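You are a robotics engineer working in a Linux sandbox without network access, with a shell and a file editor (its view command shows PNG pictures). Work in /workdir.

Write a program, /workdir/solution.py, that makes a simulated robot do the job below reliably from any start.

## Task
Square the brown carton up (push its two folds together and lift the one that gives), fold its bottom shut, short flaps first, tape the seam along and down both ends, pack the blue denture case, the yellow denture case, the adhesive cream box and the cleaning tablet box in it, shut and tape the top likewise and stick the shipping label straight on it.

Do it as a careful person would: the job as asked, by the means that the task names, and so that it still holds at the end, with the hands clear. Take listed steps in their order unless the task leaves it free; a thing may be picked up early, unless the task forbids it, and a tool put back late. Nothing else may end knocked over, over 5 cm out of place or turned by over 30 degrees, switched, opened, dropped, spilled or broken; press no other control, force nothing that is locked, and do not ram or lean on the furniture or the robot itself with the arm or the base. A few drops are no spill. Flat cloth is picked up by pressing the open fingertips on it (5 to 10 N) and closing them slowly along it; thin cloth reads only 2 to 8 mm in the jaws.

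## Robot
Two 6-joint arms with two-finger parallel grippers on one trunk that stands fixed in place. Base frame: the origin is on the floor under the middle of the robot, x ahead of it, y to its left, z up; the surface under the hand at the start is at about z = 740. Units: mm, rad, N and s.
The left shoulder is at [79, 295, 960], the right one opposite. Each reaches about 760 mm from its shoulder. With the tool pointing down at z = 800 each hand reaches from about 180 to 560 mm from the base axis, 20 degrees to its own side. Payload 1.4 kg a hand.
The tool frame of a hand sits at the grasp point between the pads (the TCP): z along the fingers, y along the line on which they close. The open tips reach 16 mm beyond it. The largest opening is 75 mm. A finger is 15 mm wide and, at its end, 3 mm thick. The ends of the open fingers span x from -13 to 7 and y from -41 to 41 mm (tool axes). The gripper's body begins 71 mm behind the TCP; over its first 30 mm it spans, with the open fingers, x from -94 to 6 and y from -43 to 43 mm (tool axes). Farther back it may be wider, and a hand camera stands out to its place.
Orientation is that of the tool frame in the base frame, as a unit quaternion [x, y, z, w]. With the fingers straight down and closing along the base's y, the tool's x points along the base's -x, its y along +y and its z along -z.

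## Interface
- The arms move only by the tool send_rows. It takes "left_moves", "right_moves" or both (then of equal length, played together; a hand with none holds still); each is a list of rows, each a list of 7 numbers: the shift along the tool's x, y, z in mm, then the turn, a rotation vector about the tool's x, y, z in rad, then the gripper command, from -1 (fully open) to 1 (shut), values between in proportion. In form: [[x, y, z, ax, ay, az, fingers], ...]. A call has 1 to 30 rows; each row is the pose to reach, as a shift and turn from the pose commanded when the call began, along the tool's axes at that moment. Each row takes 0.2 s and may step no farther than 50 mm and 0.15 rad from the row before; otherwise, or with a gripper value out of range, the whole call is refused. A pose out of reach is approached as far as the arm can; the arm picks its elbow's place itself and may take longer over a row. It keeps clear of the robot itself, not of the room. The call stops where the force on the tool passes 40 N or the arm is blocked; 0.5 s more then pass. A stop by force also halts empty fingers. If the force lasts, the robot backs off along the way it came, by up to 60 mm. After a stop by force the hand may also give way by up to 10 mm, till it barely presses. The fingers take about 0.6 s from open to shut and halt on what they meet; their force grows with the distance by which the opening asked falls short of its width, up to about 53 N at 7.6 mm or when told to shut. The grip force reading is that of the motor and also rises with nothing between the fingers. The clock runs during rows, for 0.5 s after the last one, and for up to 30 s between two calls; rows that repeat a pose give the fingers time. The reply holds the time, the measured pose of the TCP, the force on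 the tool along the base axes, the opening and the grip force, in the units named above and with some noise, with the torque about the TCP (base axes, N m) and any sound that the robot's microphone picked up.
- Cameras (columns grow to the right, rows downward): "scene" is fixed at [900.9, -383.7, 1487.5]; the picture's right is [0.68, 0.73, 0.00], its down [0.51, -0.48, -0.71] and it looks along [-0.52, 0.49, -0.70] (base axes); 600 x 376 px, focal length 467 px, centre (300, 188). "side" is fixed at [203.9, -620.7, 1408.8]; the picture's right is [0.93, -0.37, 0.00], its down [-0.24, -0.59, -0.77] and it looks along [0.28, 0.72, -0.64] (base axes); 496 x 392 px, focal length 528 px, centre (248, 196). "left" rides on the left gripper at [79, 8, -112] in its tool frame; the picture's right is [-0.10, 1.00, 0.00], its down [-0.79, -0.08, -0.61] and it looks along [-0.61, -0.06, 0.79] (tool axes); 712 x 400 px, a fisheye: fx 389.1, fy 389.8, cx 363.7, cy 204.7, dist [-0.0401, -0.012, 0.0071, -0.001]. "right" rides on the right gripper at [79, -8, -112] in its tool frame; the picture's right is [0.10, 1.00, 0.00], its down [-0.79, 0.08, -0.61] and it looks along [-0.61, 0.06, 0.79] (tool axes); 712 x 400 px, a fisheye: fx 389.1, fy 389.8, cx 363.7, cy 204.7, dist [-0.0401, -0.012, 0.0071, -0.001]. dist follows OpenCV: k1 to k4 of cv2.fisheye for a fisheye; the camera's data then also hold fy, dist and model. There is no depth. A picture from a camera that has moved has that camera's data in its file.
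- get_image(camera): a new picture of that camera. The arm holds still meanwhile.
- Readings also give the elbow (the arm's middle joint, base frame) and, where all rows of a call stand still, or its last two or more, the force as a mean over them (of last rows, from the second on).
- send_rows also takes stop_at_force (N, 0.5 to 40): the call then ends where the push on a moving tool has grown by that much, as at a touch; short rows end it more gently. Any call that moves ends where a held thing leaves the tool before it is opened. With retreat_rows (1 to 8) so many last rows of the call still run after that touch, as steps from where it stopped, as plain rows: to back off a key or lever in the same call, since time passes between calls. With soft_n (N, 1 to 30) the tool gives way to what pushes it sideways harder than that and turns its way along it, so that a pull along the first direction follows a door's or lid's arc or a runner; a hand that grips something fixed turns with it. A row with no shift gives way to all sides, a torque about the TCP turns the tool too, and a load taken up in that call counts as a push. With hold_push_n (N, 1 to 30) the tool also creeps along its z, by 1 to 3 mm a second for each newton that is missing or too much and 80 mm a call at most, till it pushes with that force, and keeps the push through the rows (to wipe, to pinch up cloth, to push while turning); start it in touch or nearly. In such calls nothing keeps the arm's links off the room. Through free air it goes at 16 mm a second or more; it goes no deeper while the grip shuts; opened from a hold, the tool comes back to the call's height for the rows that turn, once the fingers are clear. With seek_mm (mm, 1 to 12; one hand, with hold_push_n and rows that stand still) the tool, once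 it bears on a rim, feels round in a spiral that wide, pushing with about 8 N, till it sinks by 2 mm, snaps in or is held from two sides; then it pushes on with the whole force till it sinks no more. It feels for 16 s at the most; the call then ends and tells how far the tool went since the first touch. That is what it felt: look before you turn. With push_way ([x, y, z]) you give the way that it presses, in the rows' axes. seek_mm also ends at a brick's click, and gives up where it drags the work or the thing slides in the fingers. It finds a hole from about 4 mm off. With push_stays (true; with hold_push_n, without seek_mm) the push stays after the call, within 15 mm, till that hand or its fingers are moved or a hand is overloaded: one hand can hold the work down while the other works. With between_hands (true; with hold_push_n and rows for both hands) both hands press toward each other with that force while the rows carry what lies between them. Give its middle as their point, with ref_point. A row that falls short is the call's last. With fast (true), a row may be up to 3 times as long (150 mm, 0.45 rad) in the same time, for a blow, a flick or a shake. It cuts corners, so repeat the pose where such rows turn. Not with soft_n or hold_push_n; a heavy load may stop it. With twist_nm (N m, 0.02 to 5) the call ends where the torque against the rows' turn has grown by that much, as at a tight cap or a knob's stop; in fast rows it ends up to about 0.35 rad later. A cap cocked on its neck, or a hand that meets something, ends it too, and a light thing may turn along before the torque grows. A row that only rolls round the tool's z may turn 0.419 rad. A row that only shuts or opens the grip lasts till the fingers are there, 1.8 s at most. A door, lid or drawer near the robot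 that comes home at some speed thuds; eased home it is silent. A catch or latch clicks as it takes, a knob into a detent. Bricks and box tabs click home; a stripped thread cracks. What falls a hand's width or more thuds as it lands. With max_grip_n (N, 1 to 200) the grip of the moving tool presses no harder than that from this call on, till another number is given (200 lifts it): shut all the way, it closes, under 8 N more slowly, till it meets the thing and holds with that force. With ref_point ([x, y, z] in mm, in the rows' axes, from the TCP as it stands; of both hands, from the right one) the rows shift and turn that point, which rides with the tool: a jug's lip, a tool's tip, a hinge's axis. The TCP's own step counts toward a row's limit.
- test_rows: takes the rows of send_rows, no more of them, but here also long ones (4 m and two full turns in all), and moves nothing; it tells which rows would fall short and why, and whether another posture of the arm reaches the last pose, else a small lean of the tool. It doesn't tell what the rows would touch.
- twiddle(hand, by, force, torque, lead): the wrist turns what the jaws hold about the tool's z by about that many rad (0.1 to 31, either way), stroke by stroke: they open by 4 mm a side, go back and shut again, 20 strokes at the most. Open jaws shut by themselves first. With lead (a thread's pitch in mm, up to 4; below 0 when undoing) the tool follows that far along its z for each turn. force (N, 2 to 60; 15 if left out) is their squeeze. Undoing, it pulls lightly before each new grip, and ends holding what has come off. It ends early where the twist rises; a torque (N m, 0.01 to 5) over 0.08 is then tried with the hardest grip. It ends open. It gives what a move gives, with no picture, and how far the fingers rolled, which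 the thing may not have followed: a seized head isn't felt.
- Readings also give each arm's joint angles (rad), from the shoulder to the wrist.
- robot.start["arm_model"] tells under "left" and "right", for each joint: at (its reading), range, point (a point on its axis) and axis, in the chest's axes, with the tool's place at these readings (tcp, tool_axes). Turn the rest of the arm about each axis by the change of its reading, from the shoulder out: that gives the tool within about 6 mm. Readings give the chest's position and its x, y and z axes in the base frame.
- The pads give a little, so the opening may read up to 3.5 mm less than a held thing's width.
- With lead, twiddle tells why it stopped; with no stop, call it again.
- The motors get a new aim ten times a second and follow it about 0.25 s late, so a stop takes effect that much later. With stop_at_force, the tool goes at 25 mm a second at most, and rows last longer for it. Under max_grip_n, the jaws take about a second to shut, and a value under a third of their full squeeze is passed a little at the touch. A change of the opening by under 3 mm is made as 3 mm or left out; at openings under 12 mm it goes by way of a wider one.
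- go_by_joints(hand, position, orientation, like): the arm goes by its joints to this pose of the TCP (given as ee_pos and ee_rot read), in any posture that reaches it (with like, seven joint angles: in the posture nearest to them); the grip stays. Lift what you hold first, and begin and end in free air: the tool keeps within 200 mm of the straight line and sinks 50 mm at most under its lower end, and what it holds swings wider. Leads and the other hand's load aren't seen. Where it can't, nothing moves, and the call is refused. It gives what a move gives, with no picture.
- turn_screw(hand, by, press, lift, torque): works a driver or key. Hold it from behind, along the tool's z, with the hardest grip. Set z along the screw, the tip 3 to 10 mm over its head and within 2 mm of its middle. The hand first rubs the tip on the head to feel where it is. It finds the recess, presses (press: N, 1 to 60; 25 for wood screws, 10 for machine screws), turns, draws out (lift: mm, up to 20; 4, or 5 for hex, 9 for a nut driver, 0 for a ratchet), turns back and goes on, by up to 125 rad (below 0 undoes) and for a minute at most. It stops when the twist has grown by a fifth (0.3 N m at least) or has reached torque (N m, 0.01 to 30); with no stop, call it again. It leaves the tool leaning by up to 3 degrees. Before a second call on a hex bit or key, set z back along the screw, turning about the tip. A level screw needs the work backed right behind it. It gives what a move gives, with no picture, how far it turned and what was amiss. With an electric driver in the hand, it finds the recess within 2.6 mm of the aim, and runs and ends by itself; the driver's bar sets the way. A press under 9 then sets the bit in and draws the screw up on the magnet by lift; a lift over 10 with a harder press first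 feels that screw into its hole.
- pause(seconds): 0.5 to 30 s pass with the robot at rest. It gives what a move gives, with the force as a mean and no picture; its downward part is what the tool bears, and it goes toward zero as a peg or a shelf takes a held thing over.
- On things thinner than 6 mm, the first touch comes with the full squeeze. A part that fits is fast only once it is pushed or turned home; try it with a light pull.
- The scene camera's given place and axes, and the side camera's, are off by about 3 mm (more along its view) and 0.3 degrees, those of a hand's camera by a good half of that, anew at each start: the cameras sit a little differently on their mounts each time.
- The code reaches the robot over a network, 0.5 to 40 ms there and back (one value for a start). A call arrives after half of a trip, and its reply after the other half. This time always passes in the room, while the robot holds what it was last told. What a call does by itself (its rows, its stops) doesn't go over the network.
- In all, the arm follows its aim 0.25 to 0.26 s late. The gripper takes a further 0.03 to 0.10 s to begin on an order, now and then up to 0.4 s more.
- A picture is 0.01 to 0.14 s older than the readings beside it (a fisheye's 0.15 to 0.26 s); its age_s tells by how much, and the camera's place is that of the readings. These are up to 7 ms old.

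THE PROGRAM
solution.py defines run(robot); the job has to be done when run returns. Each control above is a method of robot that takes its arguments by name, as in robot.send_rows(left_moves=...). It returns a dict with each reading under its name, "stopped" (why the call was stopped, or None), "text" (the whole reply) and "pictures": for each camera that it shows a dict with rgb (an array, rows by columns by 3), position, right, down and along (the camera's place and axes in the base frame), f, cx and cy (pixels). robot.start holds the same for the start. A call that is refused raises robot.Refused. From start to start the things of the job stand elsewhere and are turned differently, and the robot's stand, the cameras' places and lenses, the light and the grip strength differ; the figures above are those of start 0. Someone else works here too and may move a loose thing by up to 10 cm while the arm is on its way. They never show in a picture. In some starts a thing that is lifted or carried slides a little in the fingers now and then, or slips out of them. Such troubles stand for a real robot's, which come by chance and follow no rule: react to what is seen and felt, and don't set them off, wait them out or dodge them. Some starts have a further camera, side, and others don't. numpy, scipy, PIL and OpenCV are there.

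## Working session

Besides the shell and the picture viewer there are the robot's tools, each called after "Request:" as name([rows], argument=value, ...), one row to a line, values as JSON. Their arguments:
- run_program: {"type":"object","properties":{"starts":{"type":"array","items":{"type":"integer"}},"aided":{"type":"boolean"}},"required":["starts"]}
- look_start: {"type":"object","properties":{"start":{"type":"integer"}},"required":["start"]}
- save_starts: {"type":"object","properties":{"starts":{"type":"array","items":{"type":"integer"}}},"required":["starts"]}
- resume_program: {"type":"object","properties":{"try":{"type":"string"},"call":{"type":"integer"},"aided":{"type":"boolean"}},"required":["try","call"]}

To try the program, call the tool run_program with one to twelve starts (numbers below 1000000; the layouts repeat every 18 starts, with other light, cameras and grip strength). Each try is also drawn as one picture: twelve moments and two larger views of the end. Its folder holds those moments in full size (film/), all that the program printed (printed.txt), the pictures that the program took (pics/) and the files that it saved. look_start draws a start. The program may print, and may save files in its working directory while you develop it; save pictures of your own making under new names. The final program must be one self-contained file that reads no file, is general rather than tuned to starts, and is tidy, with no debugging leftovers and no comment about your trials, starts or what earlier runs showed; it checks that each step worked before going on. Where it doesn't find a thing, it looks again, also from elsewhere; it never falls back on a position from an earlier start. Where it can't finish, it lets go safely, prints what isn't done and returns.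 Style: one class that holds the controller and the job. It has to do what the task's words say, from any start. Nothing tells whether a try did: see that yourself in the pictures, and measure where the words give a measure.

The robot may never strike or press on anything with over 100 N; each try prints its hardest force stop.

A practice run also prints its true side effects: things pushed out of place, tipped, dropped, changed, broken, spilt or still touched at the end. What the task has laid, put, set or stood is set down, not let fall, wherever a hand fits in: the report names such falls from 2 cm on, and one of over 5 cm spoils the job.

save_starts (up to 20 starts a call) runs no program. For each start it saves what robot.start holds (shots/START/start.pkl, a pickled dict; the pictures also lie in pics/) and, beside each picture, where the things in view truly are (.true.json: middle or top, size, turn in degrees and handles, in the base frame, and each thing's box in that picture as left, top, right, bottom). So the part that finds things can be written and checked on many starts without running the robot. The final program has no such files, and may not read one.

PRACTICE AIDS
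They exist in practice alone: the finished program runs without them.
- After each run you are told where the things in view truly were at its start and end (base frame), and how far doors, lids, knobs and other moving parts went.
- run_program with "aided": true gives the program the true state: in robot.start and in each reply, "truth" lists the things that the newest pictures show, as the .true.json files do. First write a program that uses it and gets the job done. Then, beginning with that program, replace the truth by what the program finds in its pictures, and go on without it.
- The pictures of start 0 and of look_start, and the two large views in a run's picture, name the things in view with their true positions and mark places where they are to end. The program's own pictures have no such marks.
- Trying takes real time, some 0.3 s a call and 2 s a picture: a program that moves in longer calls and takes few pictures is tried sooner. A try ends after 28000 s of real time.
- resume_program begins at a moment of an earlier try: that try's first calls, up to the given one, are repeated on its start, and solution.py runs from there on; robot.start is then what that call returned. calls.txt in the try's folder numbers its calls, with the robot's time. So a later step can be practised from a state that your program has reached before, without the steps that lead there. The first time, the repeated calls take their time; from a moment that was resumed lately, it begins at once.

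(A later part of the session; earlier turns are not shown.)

```bash
cd /workdir && cut -c1-210 runs/026_start5/dbg.txt | head -42; echo; cut -c1-230 runs/028_start5/dbg.txt | head -24; tail -22 runs/028_start5/solution.py | head -12
```

```text
tips {'left': array([385.78, 288.18, 738.76]), 'right': array([402.37, -53.38, 753.73])} {'left': np.float64(737.985839252706), 'right': np.float64(743.8136340727718)}
12 bbf=0  btf=0  bw=178  lbf=0  ltf=0  lw=2  rbf=0  rtf=0  rw=2 ('in', [347.0, 185.0, 820.0], -87.0)
16 bbf=0  btf=0  bw=169  lbf=0  ltf=0  lw=10  rbf=0  rtf=0  rw=10 ('in', [347.0, 181.0, 814.0], -87.0)
17 bbf=0  btf=0  bw=168  lbf=0  ltf=0  lw=11  rbf=0  rtf=0  rw=11 ('in', [346.0, 181.0, 814.0], -88.0)
17 r p [387.9 -35.4 798.3] err [  4.8 -87.1 -62.2] [-19.6   3.   -8.3] F [-2.3 17.4  2.6] op 27.9 
24 bbf=0  btf=0  bw=163  lbf=0  ltf=0  lw=16  rbf=0  rtf=0  rw=16 ('in', [344.0, 182.0, 814.0], -89.0)
24 r p [382.7 -33.  809.8] err [ -0.4 -80.5 -57.3] [-18.1   3.6  -6.6] F [-1.5 15.7  2.3] op 27.7 
32 bbf=0  btf=0  bw=154  lbf=0  ltf=0  lw=25  rbf=0  rtf=0  rw=25 ('in', [344.0, 182.0, 814.0], -89.0)
32 r p [383.4 -26.3 829.5] err [ -1.9 -63.8 -40.8] [-14.    3.3  -4.1] F [-0.1 13.1 -0.1] op 27.4 
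40 bbf=0  btf=0  bw=146  lbf=0  ltf=0  lw=33  rbf=0  rtf=0  rw=33 ('in', [345.0, 181.0, 814.0], -88.0)
40 r p [384.1 -17.3 846.4] err [ -3.1 -47.1 -28. ] [-10.1   2.2  -2.3] F [-0.1  9.4 -0.3] op 27.2 
50 bbf=0  btf=0  bw=138  lbf=0  ltf=0  lw=42  rbf=0  rtf=0  rw=42 ('in', [345.0, 181.0, 814.0], -88.0)
50 r p [384.5  -5.1 862.5] err [ -3.2 -37.4 -21.4] [-7.9  1.9 -1.8] F [-0.   7.  -0.1] op 27.0 
60 bbf=0  btf=0  bw=122  lbf=0  ltf=0  lw=57  rbf=0  rtf=0  rw=57 ('in', [347.0, 180.0, 815.0], -87.0)
60 r p [387.6  21.2 888.1] err [ -1.  -16.4  -4. ] [-3.2  0.2 -0.5] F [ 0.3  4.1 -1.9] op 26.6 
shift l p [393.1 219.5 755.5] err [ 4.3 13.4 -0.9] [ 2.4 -0.4  0.9] F [ 1.  -4.9 -3.3] op 0.0 
shift r p [395.9 -74.2 876.1] err [-1.9 -7.5 -7.4] [-2.7  1.  -1. ] F [-0.4  1.3  2. ] op 26.4 
 bbf=0  btf=0  bw=136  Ftf=0  lbf=0  ltf=0  lw=43  rbf=0  rtf=0  rw=43 ('in', [354.0, 112.0, 817.0], -88.0)
75 r p [395.6 -40.6 897.7] err [  0.2 -12.9  -2.2] [-2.2 -0.2 -0.3] F [ 0.2  3.3 -1.7] op 26.6 
 bbf=0  btf=0  bw=118  Ftf=0  lbf=0  ltf=0  lw=61  rbf=0  rtf=0  rw=61 ('in', [354.0, 109.0, 816.0], -87.0)
90 r p [393.7  -0.8 906.2] err [ 0.9 -9.6  1.3] [-1.3 -0.5 -0.4] F [ 0.2  2.6 -2.2] op 26.4 
 bbf=0  btf=0  bw=99  Ftf=0  lbf=0  ltf=0  lw=80  rbf=0  rtf=0  rw=80 ('in', [355.0, 107.0, 814.0], -87.0)
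100 r p [392.7  28.1 908.8] err [ 1.6 -5.1  5.9] [-0.4 -0.7  0.1] F [ 0.7  2.6 -3. ] op 26.4 
 bbf=0  btf=0  bw=86  Ftf=0  lbf=0  ltf=0  lw=93  rbf=0  rtf=0  rw=93 ('in', [355.0, 106.0, 815.0], -87.0)
press r p [392.   28.2 907.8] err [12.7  7.9 30.1] [ 3.5 -3.9 -0. ] F [ 1.   3.3 -8.4] op 26.2 
 bbf=0  btf=0  bw=86  Ftf=0  lbf=0  ltf=0  lw=93  rbf=0  rtf=0  rw=93 ('in', [355.0, 106.0, 815.0], -87.0)
110 r p [389.5  59.2 904.8] err [ 7.1  4.4 16.5] [ 2.  -2.2  0.1] F [ 0.2  1.7 -4.1] op 26.2 
 bbf=0  btf=0  bw=74  Fbf=0  lbf=0  ltf=0  lw=105  rbf=0  rtf=0  rw=105 ('in', [353.0, 105.0, 813.0], -85.0)
120 r p [387.1  82.4 897. ] err [ 6.2  5.6 19.3] [ 2.6 -2.   0.1] F [ 0.6  1.7 -4.8] op 26.2 
 bbf=0  btf=0  bw=63  Fbf=0  lbf=0  ltf=0  lw=116  rbf=0  rtf=0  rw=116 ('in', [353.0, 105.0, 813.0], -85.0)
130 r p [385.  104.9 884.1] err [ 5.7  8.3 20.6] [ 3.1 -1.9  0.4] F [ 0.7  1.3 -4.7] op 26.2 
 bbf=0  btf=0  bw=53  Fbf=0  Ftf=0  ltf=0  lw=126  rbf=0  rtf=0  rw=126 ('in', [353.0, 105.0, 813.0], -85.0)
138 r p [383.4 119.9 872.1] err [ 5.2  9.4 22.3] [ 3.4 -1.7  0.6] F [ 1.   1.5 -5.1] op 26.2 
 bbf=0  btf=0  bw=45  Fbf=0  Ftf=0  lbf=0  lw=135  rbf=0  rtf=0  rw=135 ('in', [353.0, 105.0, 813.0], -85.0)
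135 bbf=0  btf=0  bw=45  Fbf=0  Ftf=0  lbf=0  lw=135  rbf=0  rtf=0  rw=135 ('in', [353.0, 101.0, 813.0], -85.0)
120 bbf=0  btf=0  bw=62  Fbf=0  lbf=0  ltf=0  lw=117  rbf=0  rtf=0  rw=117 ('in', [353.0, 101.0, 813.0], -85.0)
105 bbf=0  btf=0  bw=77  Fbf=0  lbf=0  ltf=0  lw=102  rbf=0  rtf=0  rw=102 ('in', [353.0, 101.0, 813.0], -85.0)
90 bbf=0  btf=0  bw=90  Fbf=0  lbf=0  ltf=0  lw=89  rbf=0  rtf=0  rw=89 ('in', [353.0, 101.0, 813.0], -85.0)
free bbf=0  btf=0  bw=90  lbf=0  ltf=0  lw=89  rbf=0  rtf=0  rw=89 ('in', [353.0, 101.0, 813.0], -85.0)
10s bbf=0  btf=0  bw=90  lbf=0  ltf=0  lw=89  rbf=0  rtf=0  rw=89 ('in', [353.0, 101.0, 813.0], -85.0)
10s bbf=0  btf=0  bw=90  lbf=0  ltf=0  lw=89  rbf=0  rtf=0  rw=89 ('in', [353.0, 101.0, 813.0], -85.0)
10s bbf=0  btf=0  bw=90  lbf=0  ltf=0  lw=89  rbf=0  rtf=0  rw=89 ('in', [353.0, 101.0, 813.0], -85.0)

hoist [((array([ 45.  , -29.23,  12.8 ]), np.float64(-2.5139471858145246)), 'left', -1), ((array([ 36.82, -22.21,   0.02]), np.float64(28.116270540135865)), 'left', 1), ((array([ 30.24,  42.37, -28.89]), np.float64(13.081838854329
transit left -7 [72. 65. 60. 46. 41. 43. 46. 48. 47. 43. 38. 36. 35. 35. 36. 37. 37. 36. 35. 32. 27.]
in bbf=0  btf=0  bw=90  Fbf=0  lbf=0  ltf=0  lw=89  rbf=0  rtf=0  rw=89 ([395.0, 104.0, 742.0], -85.0, 0)
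shut bbf=-29  btf=0  bw=91  Fbf=0  lbf=0  ltf=0  lw=88  rbf=0  rtf=0  rw=88 ([402.0, 105.0, 748.0], -85.0, 5)
shut l p [311.7  97.5 944.1] err [2.8 1.  2.3] [-0.1 -1.3  0.6] F [-2.9  0.1 -0.3] op 2.7 
2 bbf=-30  btf=0  bw=93  Fbf=0  lbf=0  ltf=0  lw=86  rbf=0  rw=86 ([338.0, 99.0, 793.0], -85.0, 29) ('in', [336.0, 99.0, 876.0], -85.0)
2 l p [ 333.4   96.7 1007.6] err [10.7 -1.6 10.6] [-0.1 -4.  -0. ] F [-2.8 -0.8 -1.5] op 2.7 
3 bbf=-13  btf=0  bw=95  Fbf=0  lbf=0  ltf=0  lw=84  rbf=0  rw=84 ([207.0, 98.0, 869.0], -86.0, 76) ('in', [267.0, 102.0, 927.0], -86.0)
3 l p [ 340.4  101.2 1019.8] err [-0.7  1.1 -3.3] [ 0.8 -0.4 -0.2] F [-0.8 -0.2  1.5] op 2.7 
4 bbf=-13  btf=0  bw=95  Fbf=0  lbf=0  ltf=0  lw=84  rbf=0  rw=84 ([208.0, 97.0, 859.0], -85.0, 77) ('in', [268.0, 101.0, 916.0], -85.0)
4 l p [ 341.1  100.1 1009. ] err [0.  0.  0.9] [ 0.5 -0.3 -0.1] F [-0.1 -0.6 -0.4] op 2.7 
5 bbf=-9  btf=0  bw=95  Fbf=0  lbf=0  ltf=0  lw=84  rbf=0  rw=84 ([237.0, 96.0, 858.0], -85.0, 81) ('in', [301.0, 101.0, 911.0], -85.0)
5 l p [377.4 103.7 996.9] err [-4.5  0.8 -2.3] [0.2 0.3 0.2] F [0.  0.2 0.7] op 2.7 
6 bbf=-4  btf=0  bw=95  Fbf=0  lbf=0  ltf=0  lw=84  rbf=0  rw=84 ([265.0, 96.0, 859.0], -85.0, 88) ('in', [335.0, 102.0, 904.0], -85.0)
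6 l p [414.1 105.4 981.7] err [-6.2 -0.2 -0.9] [-0.2  1.   0.2] F [ 0.7  0.4 -0. ] op 2.7 
7 bbf=3  btf=3  bw=95  Fbf=0  lbf=0  ltf=0  lw=84  rbf=0  rw=84 ([291.0, 96.0, 872.0], -84.0, 96) ('in', [366.0, 103.0, 907.0], -84.0)
7 l p [444.9 109.4 974.4] err [-9.9  1.3 15.4] [-0.4  0.4  1.1] F [ 2.6 -1.4 -6.1] op 2.7 
open bbf=-5  btf=1  bw=95  Fbf=0  lbf=0  ltf=0  lw=84  rbf=0  rw=84 ([286.0, 94.0, 859.0], -84.0, 90) ('in', [357.0, 102.0, 901.0], -84.0)
free bbf=-5  btf=1  bw=95  Fbf=0  lbf=0  ltf=0  lw=84  rbf=0  rw=84 ([286.0, 94.0, 859.0], -84.0, 90) ('in', [357.0, 102.0, 901.0], -84.0)
[357. 102. 860.] [-0.1   0.99 -0.  ]
pair [ 49. -41.   9. -30.  29.   1.  -3.  23.  93.  -4.  -3.   1.  13.] 8.905751508041986
transit left -5 [-15.   7.  29.  39.  40.  39.  38.  36.  33.  29.  25.  23.  24.  27.  30.  32.  33.  32.  29.  24.  17.]
transit right -2 [134. 133. 133. 132. 131. 131. 130. 130. 129. 128. 128. 122. 111. 100.  88.  77.  65.  53.  41.  29.  17.]
-20 bbf=-5  bw=95  Fbf=0  lbf=0  ltf=0  lw=84  rbf=0  rtf=0  rw=84 ([286.0, 94.0, 859.0], -84.0, 90) ('in', [357.0, 102.0, 901.0], -84.0)
    b.wait(hold); b.angles("held")
    for k in (6, 4, 2, 0):
        b.move(**W(k), step=12)
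    b.angles("free")
    for _ in range(3):
        b.wait(10); b.angles("10s")

THINGS = {'blue denture case': {'centre': [568.0, 219.0, 758.0], 'size': [78.0, 58.0, 36.0], 'yaw': -82.0}, 'yellow denture case': {'centre': [569.0, 84.0, 758.0], 'size': [78.0, 58.0, 36.0], 'yaw': 11.0}, 'adhesive cream box': {'centre': [366.0, -171.0, 752.0], 'size': [105.0, 30.0, 24.0], 'yaw': 144.0}, 'cleaning tablet box': {'centre': [573.0, -31.0, 757.0], 'size': [70.0, 45.0, 34.0], 'yaw': -102.0}, 'shipping label': {'centre': [530.0, -160.0, 815.0], 'size': [76.0, 114.0, 0.0], 'yaw': -86.0}, 'red tape gun': {'centre': [418.0, 395.0, 769.0], 'size': [307.0, 125.0, 58.0], 'yaw': 9.0}}

def run(robot):
    b = Base(robot)
    b.truth.update(THINGS)
```

```bash
cd /workdir && for r in 038 067 068 072 078; do echo "== $r"; awk '/^def run/,/^SAVED/' runs/${r}_start5/solution.py | cut -c1-170 | grep -v SAVED | head -32; done; cut -c1-200 runs/072_start5/dbg.txt | tail -14
```

```text
== 038
def run(robot):
    b = Packer(robot)
    b.start5()
    carton = b.true_carton()
    b.things["carton"] = body(carton, 118)
    b.travel("left", (vec(300, 330, 1000), leaning(20, 0, 0)))
    gun = b.things["gun"][:2]
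    b.take_gun(gun, -1)
    turned = tool_at(vec(392, 388, 769), turn(EZ, -53), vec(-60, -15, 0))
    b.follow(15, left=shifted(b.holding_gun(turned), 15 * EZ)); b.show("turned", "l")
    b.lay_gun(turned)
    target = vec(400, 60, 860), turn(EZ, 27)
    b.fold_long_flaps(carton, target)
    hold = b.plan_hold(target, 65, [b.standing("left")])
    b.things["carton"] = body(target, 105)
    b.travel("right", hold(75, 60), 14)
    for out, up in ((55, 48), (38, 40), (22, 26), (10, 12), (0, 0)):
        b.follow(right=hold(out, up)); b.show("plough", "r", target)
    b.press("right", -12 * EZ, vec(7, 0, 16)); b.settle("right"); b.show("hold", "r", target)
    b.relax("left"); b.move(left=withdrawn(b.goal["left"], 50)); b.show("left off", "r", target)
    b.things["carton"] = body(target)
    b.peek(); say(TRUTH["red tape gun"], turned[0])
    g = TRUTH["red tape gun"]
    b.take_gun((vec(*g["centre"]), turn(EZ, g["yaw"])), 1)
    b.follow(15, left=shifted(b.goal["left"], 45 * EZ)); b.settle("left"); b.show("up", "l")
    b.peek(); say(TRUTH["red tape gun"], within(b.pose("left"), b.gun_hold)[0], b.bias["left"] * STIFFNESS)
== 067
def run(robot):
    b = Packer(robot); b.restore()
    b.turn_over(vec(385, 45, 790))
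    b.peek(); b.show("end")

== 068
def run(robot):
    b = Packer(robot); b.restore()
    for old, new in zip(("blue", "yellow", "tablets", "cream"), GOODS):
        b.things[new] = b.things.pop(old)
    carton = b.true_box()
    carton = within(carton, (np.zeros(3), turn(EZ, 180 * (carton[1][1, 1] < 0))))
    b.tumble(carton, vec(340, 50, 790), 180, 180, (0, -30), 35)
    b.pack()
    b.peek(); b.show("packed")
    b.fold_short_flaps(b.true_carton(790))
    b.peek()

== 072
def run(robot):
    b = Packer(robot); b.restore()
    b.bench = vec(394, 110, 740), turn(EZ, 4)
    for old, new in zip(("blue", "yellow", "tablets", "cream"), GOODS):
        b.things[new] = b.things.pop(old)
    carton = b.true_box()
    carton = within(carton, (np.zeros(3), turn(EZ, 180 * (carton[1][1, 1] < 0))))
    b.tumble(carton, vec(340, 50, 790), 180, 180, (0, -30), 35)
    b.spread_long_flaps(b.true_carton(790))
    b.pack()
    b.fold_short_flaps(b.true_carton(790), SPREAD)
    close(b)

def close(b):
    carton = b.true_carton(790)
    target = b.taping_place(carton)
    b.fold_first_flap(carton, target, SPREAD)
    b.crease_last_flap(target, SPREAD)
    b.hold_shut(b.true_carton(790))
    gun = vec(427, 358, 769), turn(EZ, -51)
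    b.take_gun(gun, 1)
    b.follow(15, left=shifted(b.goal["left"], 45 * EZ))
    b.tape(b.true_carton(790))
    b.travel("left", shifted(b.holding_gun(gun), 50 * EZ))
    b.lay_gun(gun)
    b.park("right")
    b.peek()

== 078
def run(robot):
    b = Packer(robot); b.restore(); b.strict = 1
    b.things["leaflet"] = within(b.bench, within((vec(329, 70, 133), turn(EY, 35)), (vec(100, 0, 0), EYE, vec(115, 260, 170))))
    carton = b.true_carton(790)
    target = b.taping_place(carton)
    b.fold_long_flaps(carton, target, SPREAD)
    b.hold_shut(b.true_carton(790))
    gun = vec(427, 358, 769), turn(EZ, -51)
    b.take_gun(gun, 1)
    b.follow(15, left=shifted(b.goal["left"], 45 * EZ))
    b.tape(b.true_carton(790))
    b.travel("left", shifted(b.holding_gun(gun), 50 * EZ))
    b.lay_gun(gun)
    b.park("right")
    b.peek()
    b.stick_label((vec(530, -160, 815), turn(EZ, 4)), b.true_carton(790))

TEXT 770 hardest press of base, trunk or arm so far: 47 N
TEXT 771 hardest press of base, trunk or arm so far: 47 N
TEXT 772 hardest press of base, trunk or arm so far: 47 N
TEXT 773 hardest press of base, trunk or arm so far: 47 N
TEXT 774 hardest press of base, trunk or arm so far: 47 N
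774 tape bbf=89 btf=1 Fbf=89 Ftf=-11 ltf=72 lw=87 rbf=89 rtf=74 [287.0, 162.0, 748.0] 25 t90 |l [ 86.   -0.  -12.8] e [-32.   -0.   -0.8] 5.9 F [-0.   0.4 -4.7]
TEXT 775 hardest press of base, trunk or arm so far: 47 N
TEXT 776 hardest press of base, trunk or arm so far: 47 N
TEXT 777 hardest press of base, trunk or arm so far: 47 N
BLOCKED 777 25.4
TEXT 778 hardest press of base, trunk or arm so far: 47 N
TEXT 779 hardest press of base, trunk or arm so far: 47 N
TEXT 780 hardest press of base, trunk or arm so far: 47 N
TEXT 781 hardest press of base, trunk or arm so far: 47 N
```

```bash
cd /workdir && ls -la . f src
```

```text
.:
total 884
drwxr-xr-x 10 agent agent   4096 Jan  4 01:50 .
drwxr-xr-x 22 root  root    4096 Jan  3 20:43 ..
drwxr-xr-x  2 agent agent   4096 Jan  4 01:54 __pycache__
-rwxr-xr-x  1 agent agent     95 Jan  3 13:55 b.sh
-rw-r--r--  1 agent agent   3038 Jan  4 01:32 bench.pkl
-rw-r--r--  1 agent agent  46851 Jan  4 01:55 cal.pkl
-rwxr-xr-x  1 agent agent    213 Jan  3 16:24 d.sh
-rw-r--r--  1 agent agent      0 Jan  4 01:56 dbg.txt
-rw-r--r--  1 agent agent   1613 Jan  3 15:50 dev.py
-rwxr-xr-x  1 agent agent    134 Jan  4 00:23 e.sh
-rw-r--r--  1 agent agent   1037 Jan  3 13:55 e1.py
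-rw-r--r--  1 agent agent    604 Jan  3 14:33 e10.py
-rw-r--r--  1 agent agent   2258 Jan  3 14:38 e11.py
-rw-r--r--  1 agent agent    462 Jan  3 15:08 e12.py
-rw-r--r--  1 agent agent    812 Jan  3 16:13 e13.py
-rw-r--r--  1 agent agent   1766 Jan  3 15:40 e14.py
-rw-r--r--  1 agent agent    905 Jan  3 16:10 e15.py
-rw-r--r--  1 agent agent   1015 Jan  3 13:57 e2.py
-rw-r--r--  1 agent agent   1346 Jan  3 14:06 e3.py
-rw-r--r--  1 agent agent    864 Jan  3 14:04 e4.py
-rw-r--r--  1 agent agent    564 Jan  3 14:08 e5.py
-rw-r--r--  1 agent agent    986 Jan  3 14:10 e6.py
-rw-r--r--  1 agent agent    868 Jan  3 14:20 e7.py
-rw-r--r--  1 agent agent    104 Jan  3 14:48 e8.py
-rw-r--r--  1 agent agent    863 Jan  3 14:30 e9.py
-rw-r--r--  1 agent agent    283 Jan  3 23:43 ed.py
drwxr-xr-x  2 agent agent   4096 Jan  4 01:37 f
-rw-r--r--  1 agent agent    385 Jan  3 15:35 f1.py
-rw-r--r--  1 agent agent    325 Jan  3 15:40 f2.py
-rw-r--r--  1 agent agent   1735 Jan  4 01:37 fake.py
-rw-r--r--  1 agent agent   1018 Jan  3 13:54 kin.py
-rw-r--r--  1 agent agent    945 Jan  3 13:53 lay.py
-rw-r--r--  1 agent agent   3619 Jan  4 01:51 lib.py
-rwxr-xr-x  1 agent agent    538 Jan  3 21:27 m.sh
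-rw-r--r--  1 agent agent    636 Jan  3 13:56 mont.py
-rw-r--r--  1 agent agent    999 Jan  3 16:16 mv.py
-rw-r--r--  1 agent agent 386125 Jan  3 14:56 okbad.pkl
-rwxr-xr-x  1 agent agent    234 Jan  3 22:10 p.sh
drwxr-xr-x  2 agent agent   4096 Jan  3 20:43 pics
-rw-r--r--  1 agent agent    813 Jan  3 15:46 plot.py
drwxr-xr-x 95 agent agent   4096 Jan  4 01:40 runs
drwxr-xr-x 20 agent agent   4096 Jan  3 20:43 shots
-rw-r--r--  1 agent agent  77684 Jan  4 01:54 solution.py
drwxr-xr-x  2 agent agent   4096 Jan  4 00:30 src
drwxr-xr-x  3 agent agent   4096 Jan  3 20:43 start0
-rw-r--r--  1 agent agent      0 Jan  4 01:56 states.pkl
-rw-r--r--  1 agent agent    823 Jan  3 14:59 t_arm.py
-rw-r--r--  1 agent agent   2706 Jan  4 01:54 t_ba.py
-rw-r--r--  1 agent agent   2105 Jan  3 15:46 t_ba2.py
-rw-r--r--  1 agent agent   2506 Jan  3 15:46 t_ba3.py
-rw-r--r--  1 agent agent   2917 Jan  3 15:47 t_ba4.py
-rw-r--r--  1 agent agent   1576 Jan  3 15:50 t_ba5.py
-rw-r--r--  1 agent agent   2207 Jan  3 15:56 t_ba6.py
-rw-r--r--  1 agent agent   2928 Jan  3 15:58 t_ba7.py
-rw-r--r--  1 agent agent   2299 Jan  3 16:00 t_ba8.py
-rw-r--r--  1 agent agent   2416 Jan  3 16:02 t_ba9.py
-rw-r--r--  1 agent agent   2369 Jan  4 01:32 t_bench.py
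-rw-r--r--  1 agent agent    609 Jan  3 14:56 t_body.py
-rw-r--r--  1 agent agent   1293 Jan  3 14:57 t_body2.py
-rw-r--r--  1 agent agent    565 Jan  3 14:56 t_body3.py
-rw-r--r--  1 agent agent    836 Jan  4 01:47 t_cal.py
-rw-r--r--  1 agent agent   1202 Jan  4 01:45 t_cal2.py
-rw-r--r--  1 agent agent   1473 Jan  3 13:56 t_cam.py
-rw-r--r--  1 agent agent   2254 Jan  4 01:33 t_col.py
-rw-r--r--  1 agent agent    190 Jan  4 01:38 t_dry.py
-rw-r--r--  1 agent agent    779 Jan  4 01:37 t_first.py
-rw-r--r--  1 agent agent    892 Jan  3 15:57 t_fix.py
-rw-r--r--  1 agent agent   1158 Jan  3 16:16 t_fr.py
-rw-r--r--  1 agent agent   1199 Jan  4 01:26 t_fr2.py
-rw-r--r--  1 agent agent   1172 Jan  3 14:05 t_grip.py
-rw-r--r--  1 agent agent    916 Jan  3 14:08 t_gun.py
-rw-r--r--  1 agent agent    858 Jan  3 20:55 t_hold.py
-rw-r--r--  1 agent agent    386 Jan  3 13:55 t_ik.py
-rw-r--r--  1 agent agent   1527 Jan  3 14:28 t_kp.py
-rw-r--r--  1 agent agent   1374 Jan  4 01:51 t_loc.py
-rw-r--r--  1 agent agent   1277 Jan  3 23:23 t_pack.py
-rw-r--r--  1 agent agent   2570 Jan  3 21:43 t_pnp.py
-rw-r--r--  1 agent agent    702 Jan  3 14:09 t_reach.py
-rw-r--r--  1 agent agent   1891 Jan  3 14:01 t_rect.py
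-rw-r--r--  1 agent agent   1380 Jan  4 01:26 t_rip.py
-rw-r--r--  1 agent agent    383 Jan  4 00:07 t_st.py
-rw-r--r--  1 agent agent   1397 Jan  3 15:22 t_tape.py
-rw-r--r--  1 agent agent   1503 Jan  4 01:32 t_tape2.py
-rw-r--r--  1 agent agent    604 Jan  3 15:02 t_turn.py
-rw-r--r--  1 agent agent    597 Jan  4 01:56 t_x.py
drwxr-xr-x  2 agent agent   4096 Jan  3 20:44 v
-rw-r--r--  1 agent agent     21 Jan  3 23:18 x0.py
-rw-r--r--  1 agent agent    636 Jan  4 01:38 x1.py
-rw-r--r--  1 agent agent    833 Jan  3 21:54 x2.py
-rw-r--r--  1 agent agent    758 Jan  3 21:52 x3.py
-rw-r--r--  1 agent agent    116 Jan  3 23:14 x4.py
-rw-r--r--  1 agent agent    711 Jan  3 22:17 x4h.py
-rw-r--r--  1 agent agent    975 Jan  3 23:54 x5.py
-rw-r--r--  1 agent agent   1003 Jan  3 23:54 x6.py
-rw-r--r--  1 agent agent    684 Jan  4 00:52 x7.py
-rw-r--r--  1 agent agent   1008 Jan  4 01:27 x8.py
-rw-r--r--  1 agent agent    391 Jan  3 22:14 z.py

f:
total 104
drwxr-xr-x  2 agent agent  4096 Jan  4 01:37 .
drwxr-xr-x 10 agent agent  4096 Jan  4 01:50 ..
-rw-r--r--  1 agent agent  9849 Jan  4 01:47 00_head.py
-rw-r--r--  1 agent agent  6857 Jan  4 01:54 05_things.py
-rw-r--r--  1 agent agent  6617 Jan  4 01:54 10_see.py
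-rw-r--r--  1 agent agent 13889 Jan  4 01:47 20_arm.py
-rw-r--r--  1 agent agent 10266 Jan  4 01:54 30_look.py
-rw-r--r--  1 agent agent  8168 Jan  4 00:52 50_close.py
-rw-r--r--  1 agent agent  3224 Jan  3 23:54 55_turn.py
-rw-r--r--  1 agent agent  4010 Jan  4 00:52 60_gun.py
-rw-r--r--  1 agent agent  5663 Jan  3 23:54 70_pack.py
-rw-r--r--  1 agent agent  3189 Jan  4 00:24 80_label.py
-rw-r--r--  1 agent agent   287 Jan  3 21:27 dev0.py
-rw-r--r--  1 agent agent  5644 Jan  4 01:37 dev1.py

src:
total 84
drwxr-xr-x  2 agent agent  4096 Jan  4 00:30 .
drwxr-xr-x 10 agent agent  4096 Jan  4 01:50 ..
-rw-r--r--  1 agent agent 11523 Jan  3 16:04 base.py
-rw-r--r--  1 agent agent  8545 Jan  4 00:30 close_old.py
-rw-r--r--  1 agent agent  5609 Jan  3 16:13 flaps.py
-rw-r--r--  1 agent agent  3552 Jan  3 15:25 fold.py
-rw-r--r--  1 agent agent  4386 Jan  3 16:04 geo.py
-rw-r--r--  1 agent agent  1926 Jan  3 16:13 gun.py
-rw-r--r--  1 agent agent 10454 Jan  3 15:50 see.py
-rw-r--r--  1 agent agent  2996 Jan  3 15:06 sq.py
-rw-r--r--  1 agent agent   701 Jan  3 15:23 t5.py
-rw-r--r--  1 agent agent  7286 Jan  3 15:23 turn.py
```

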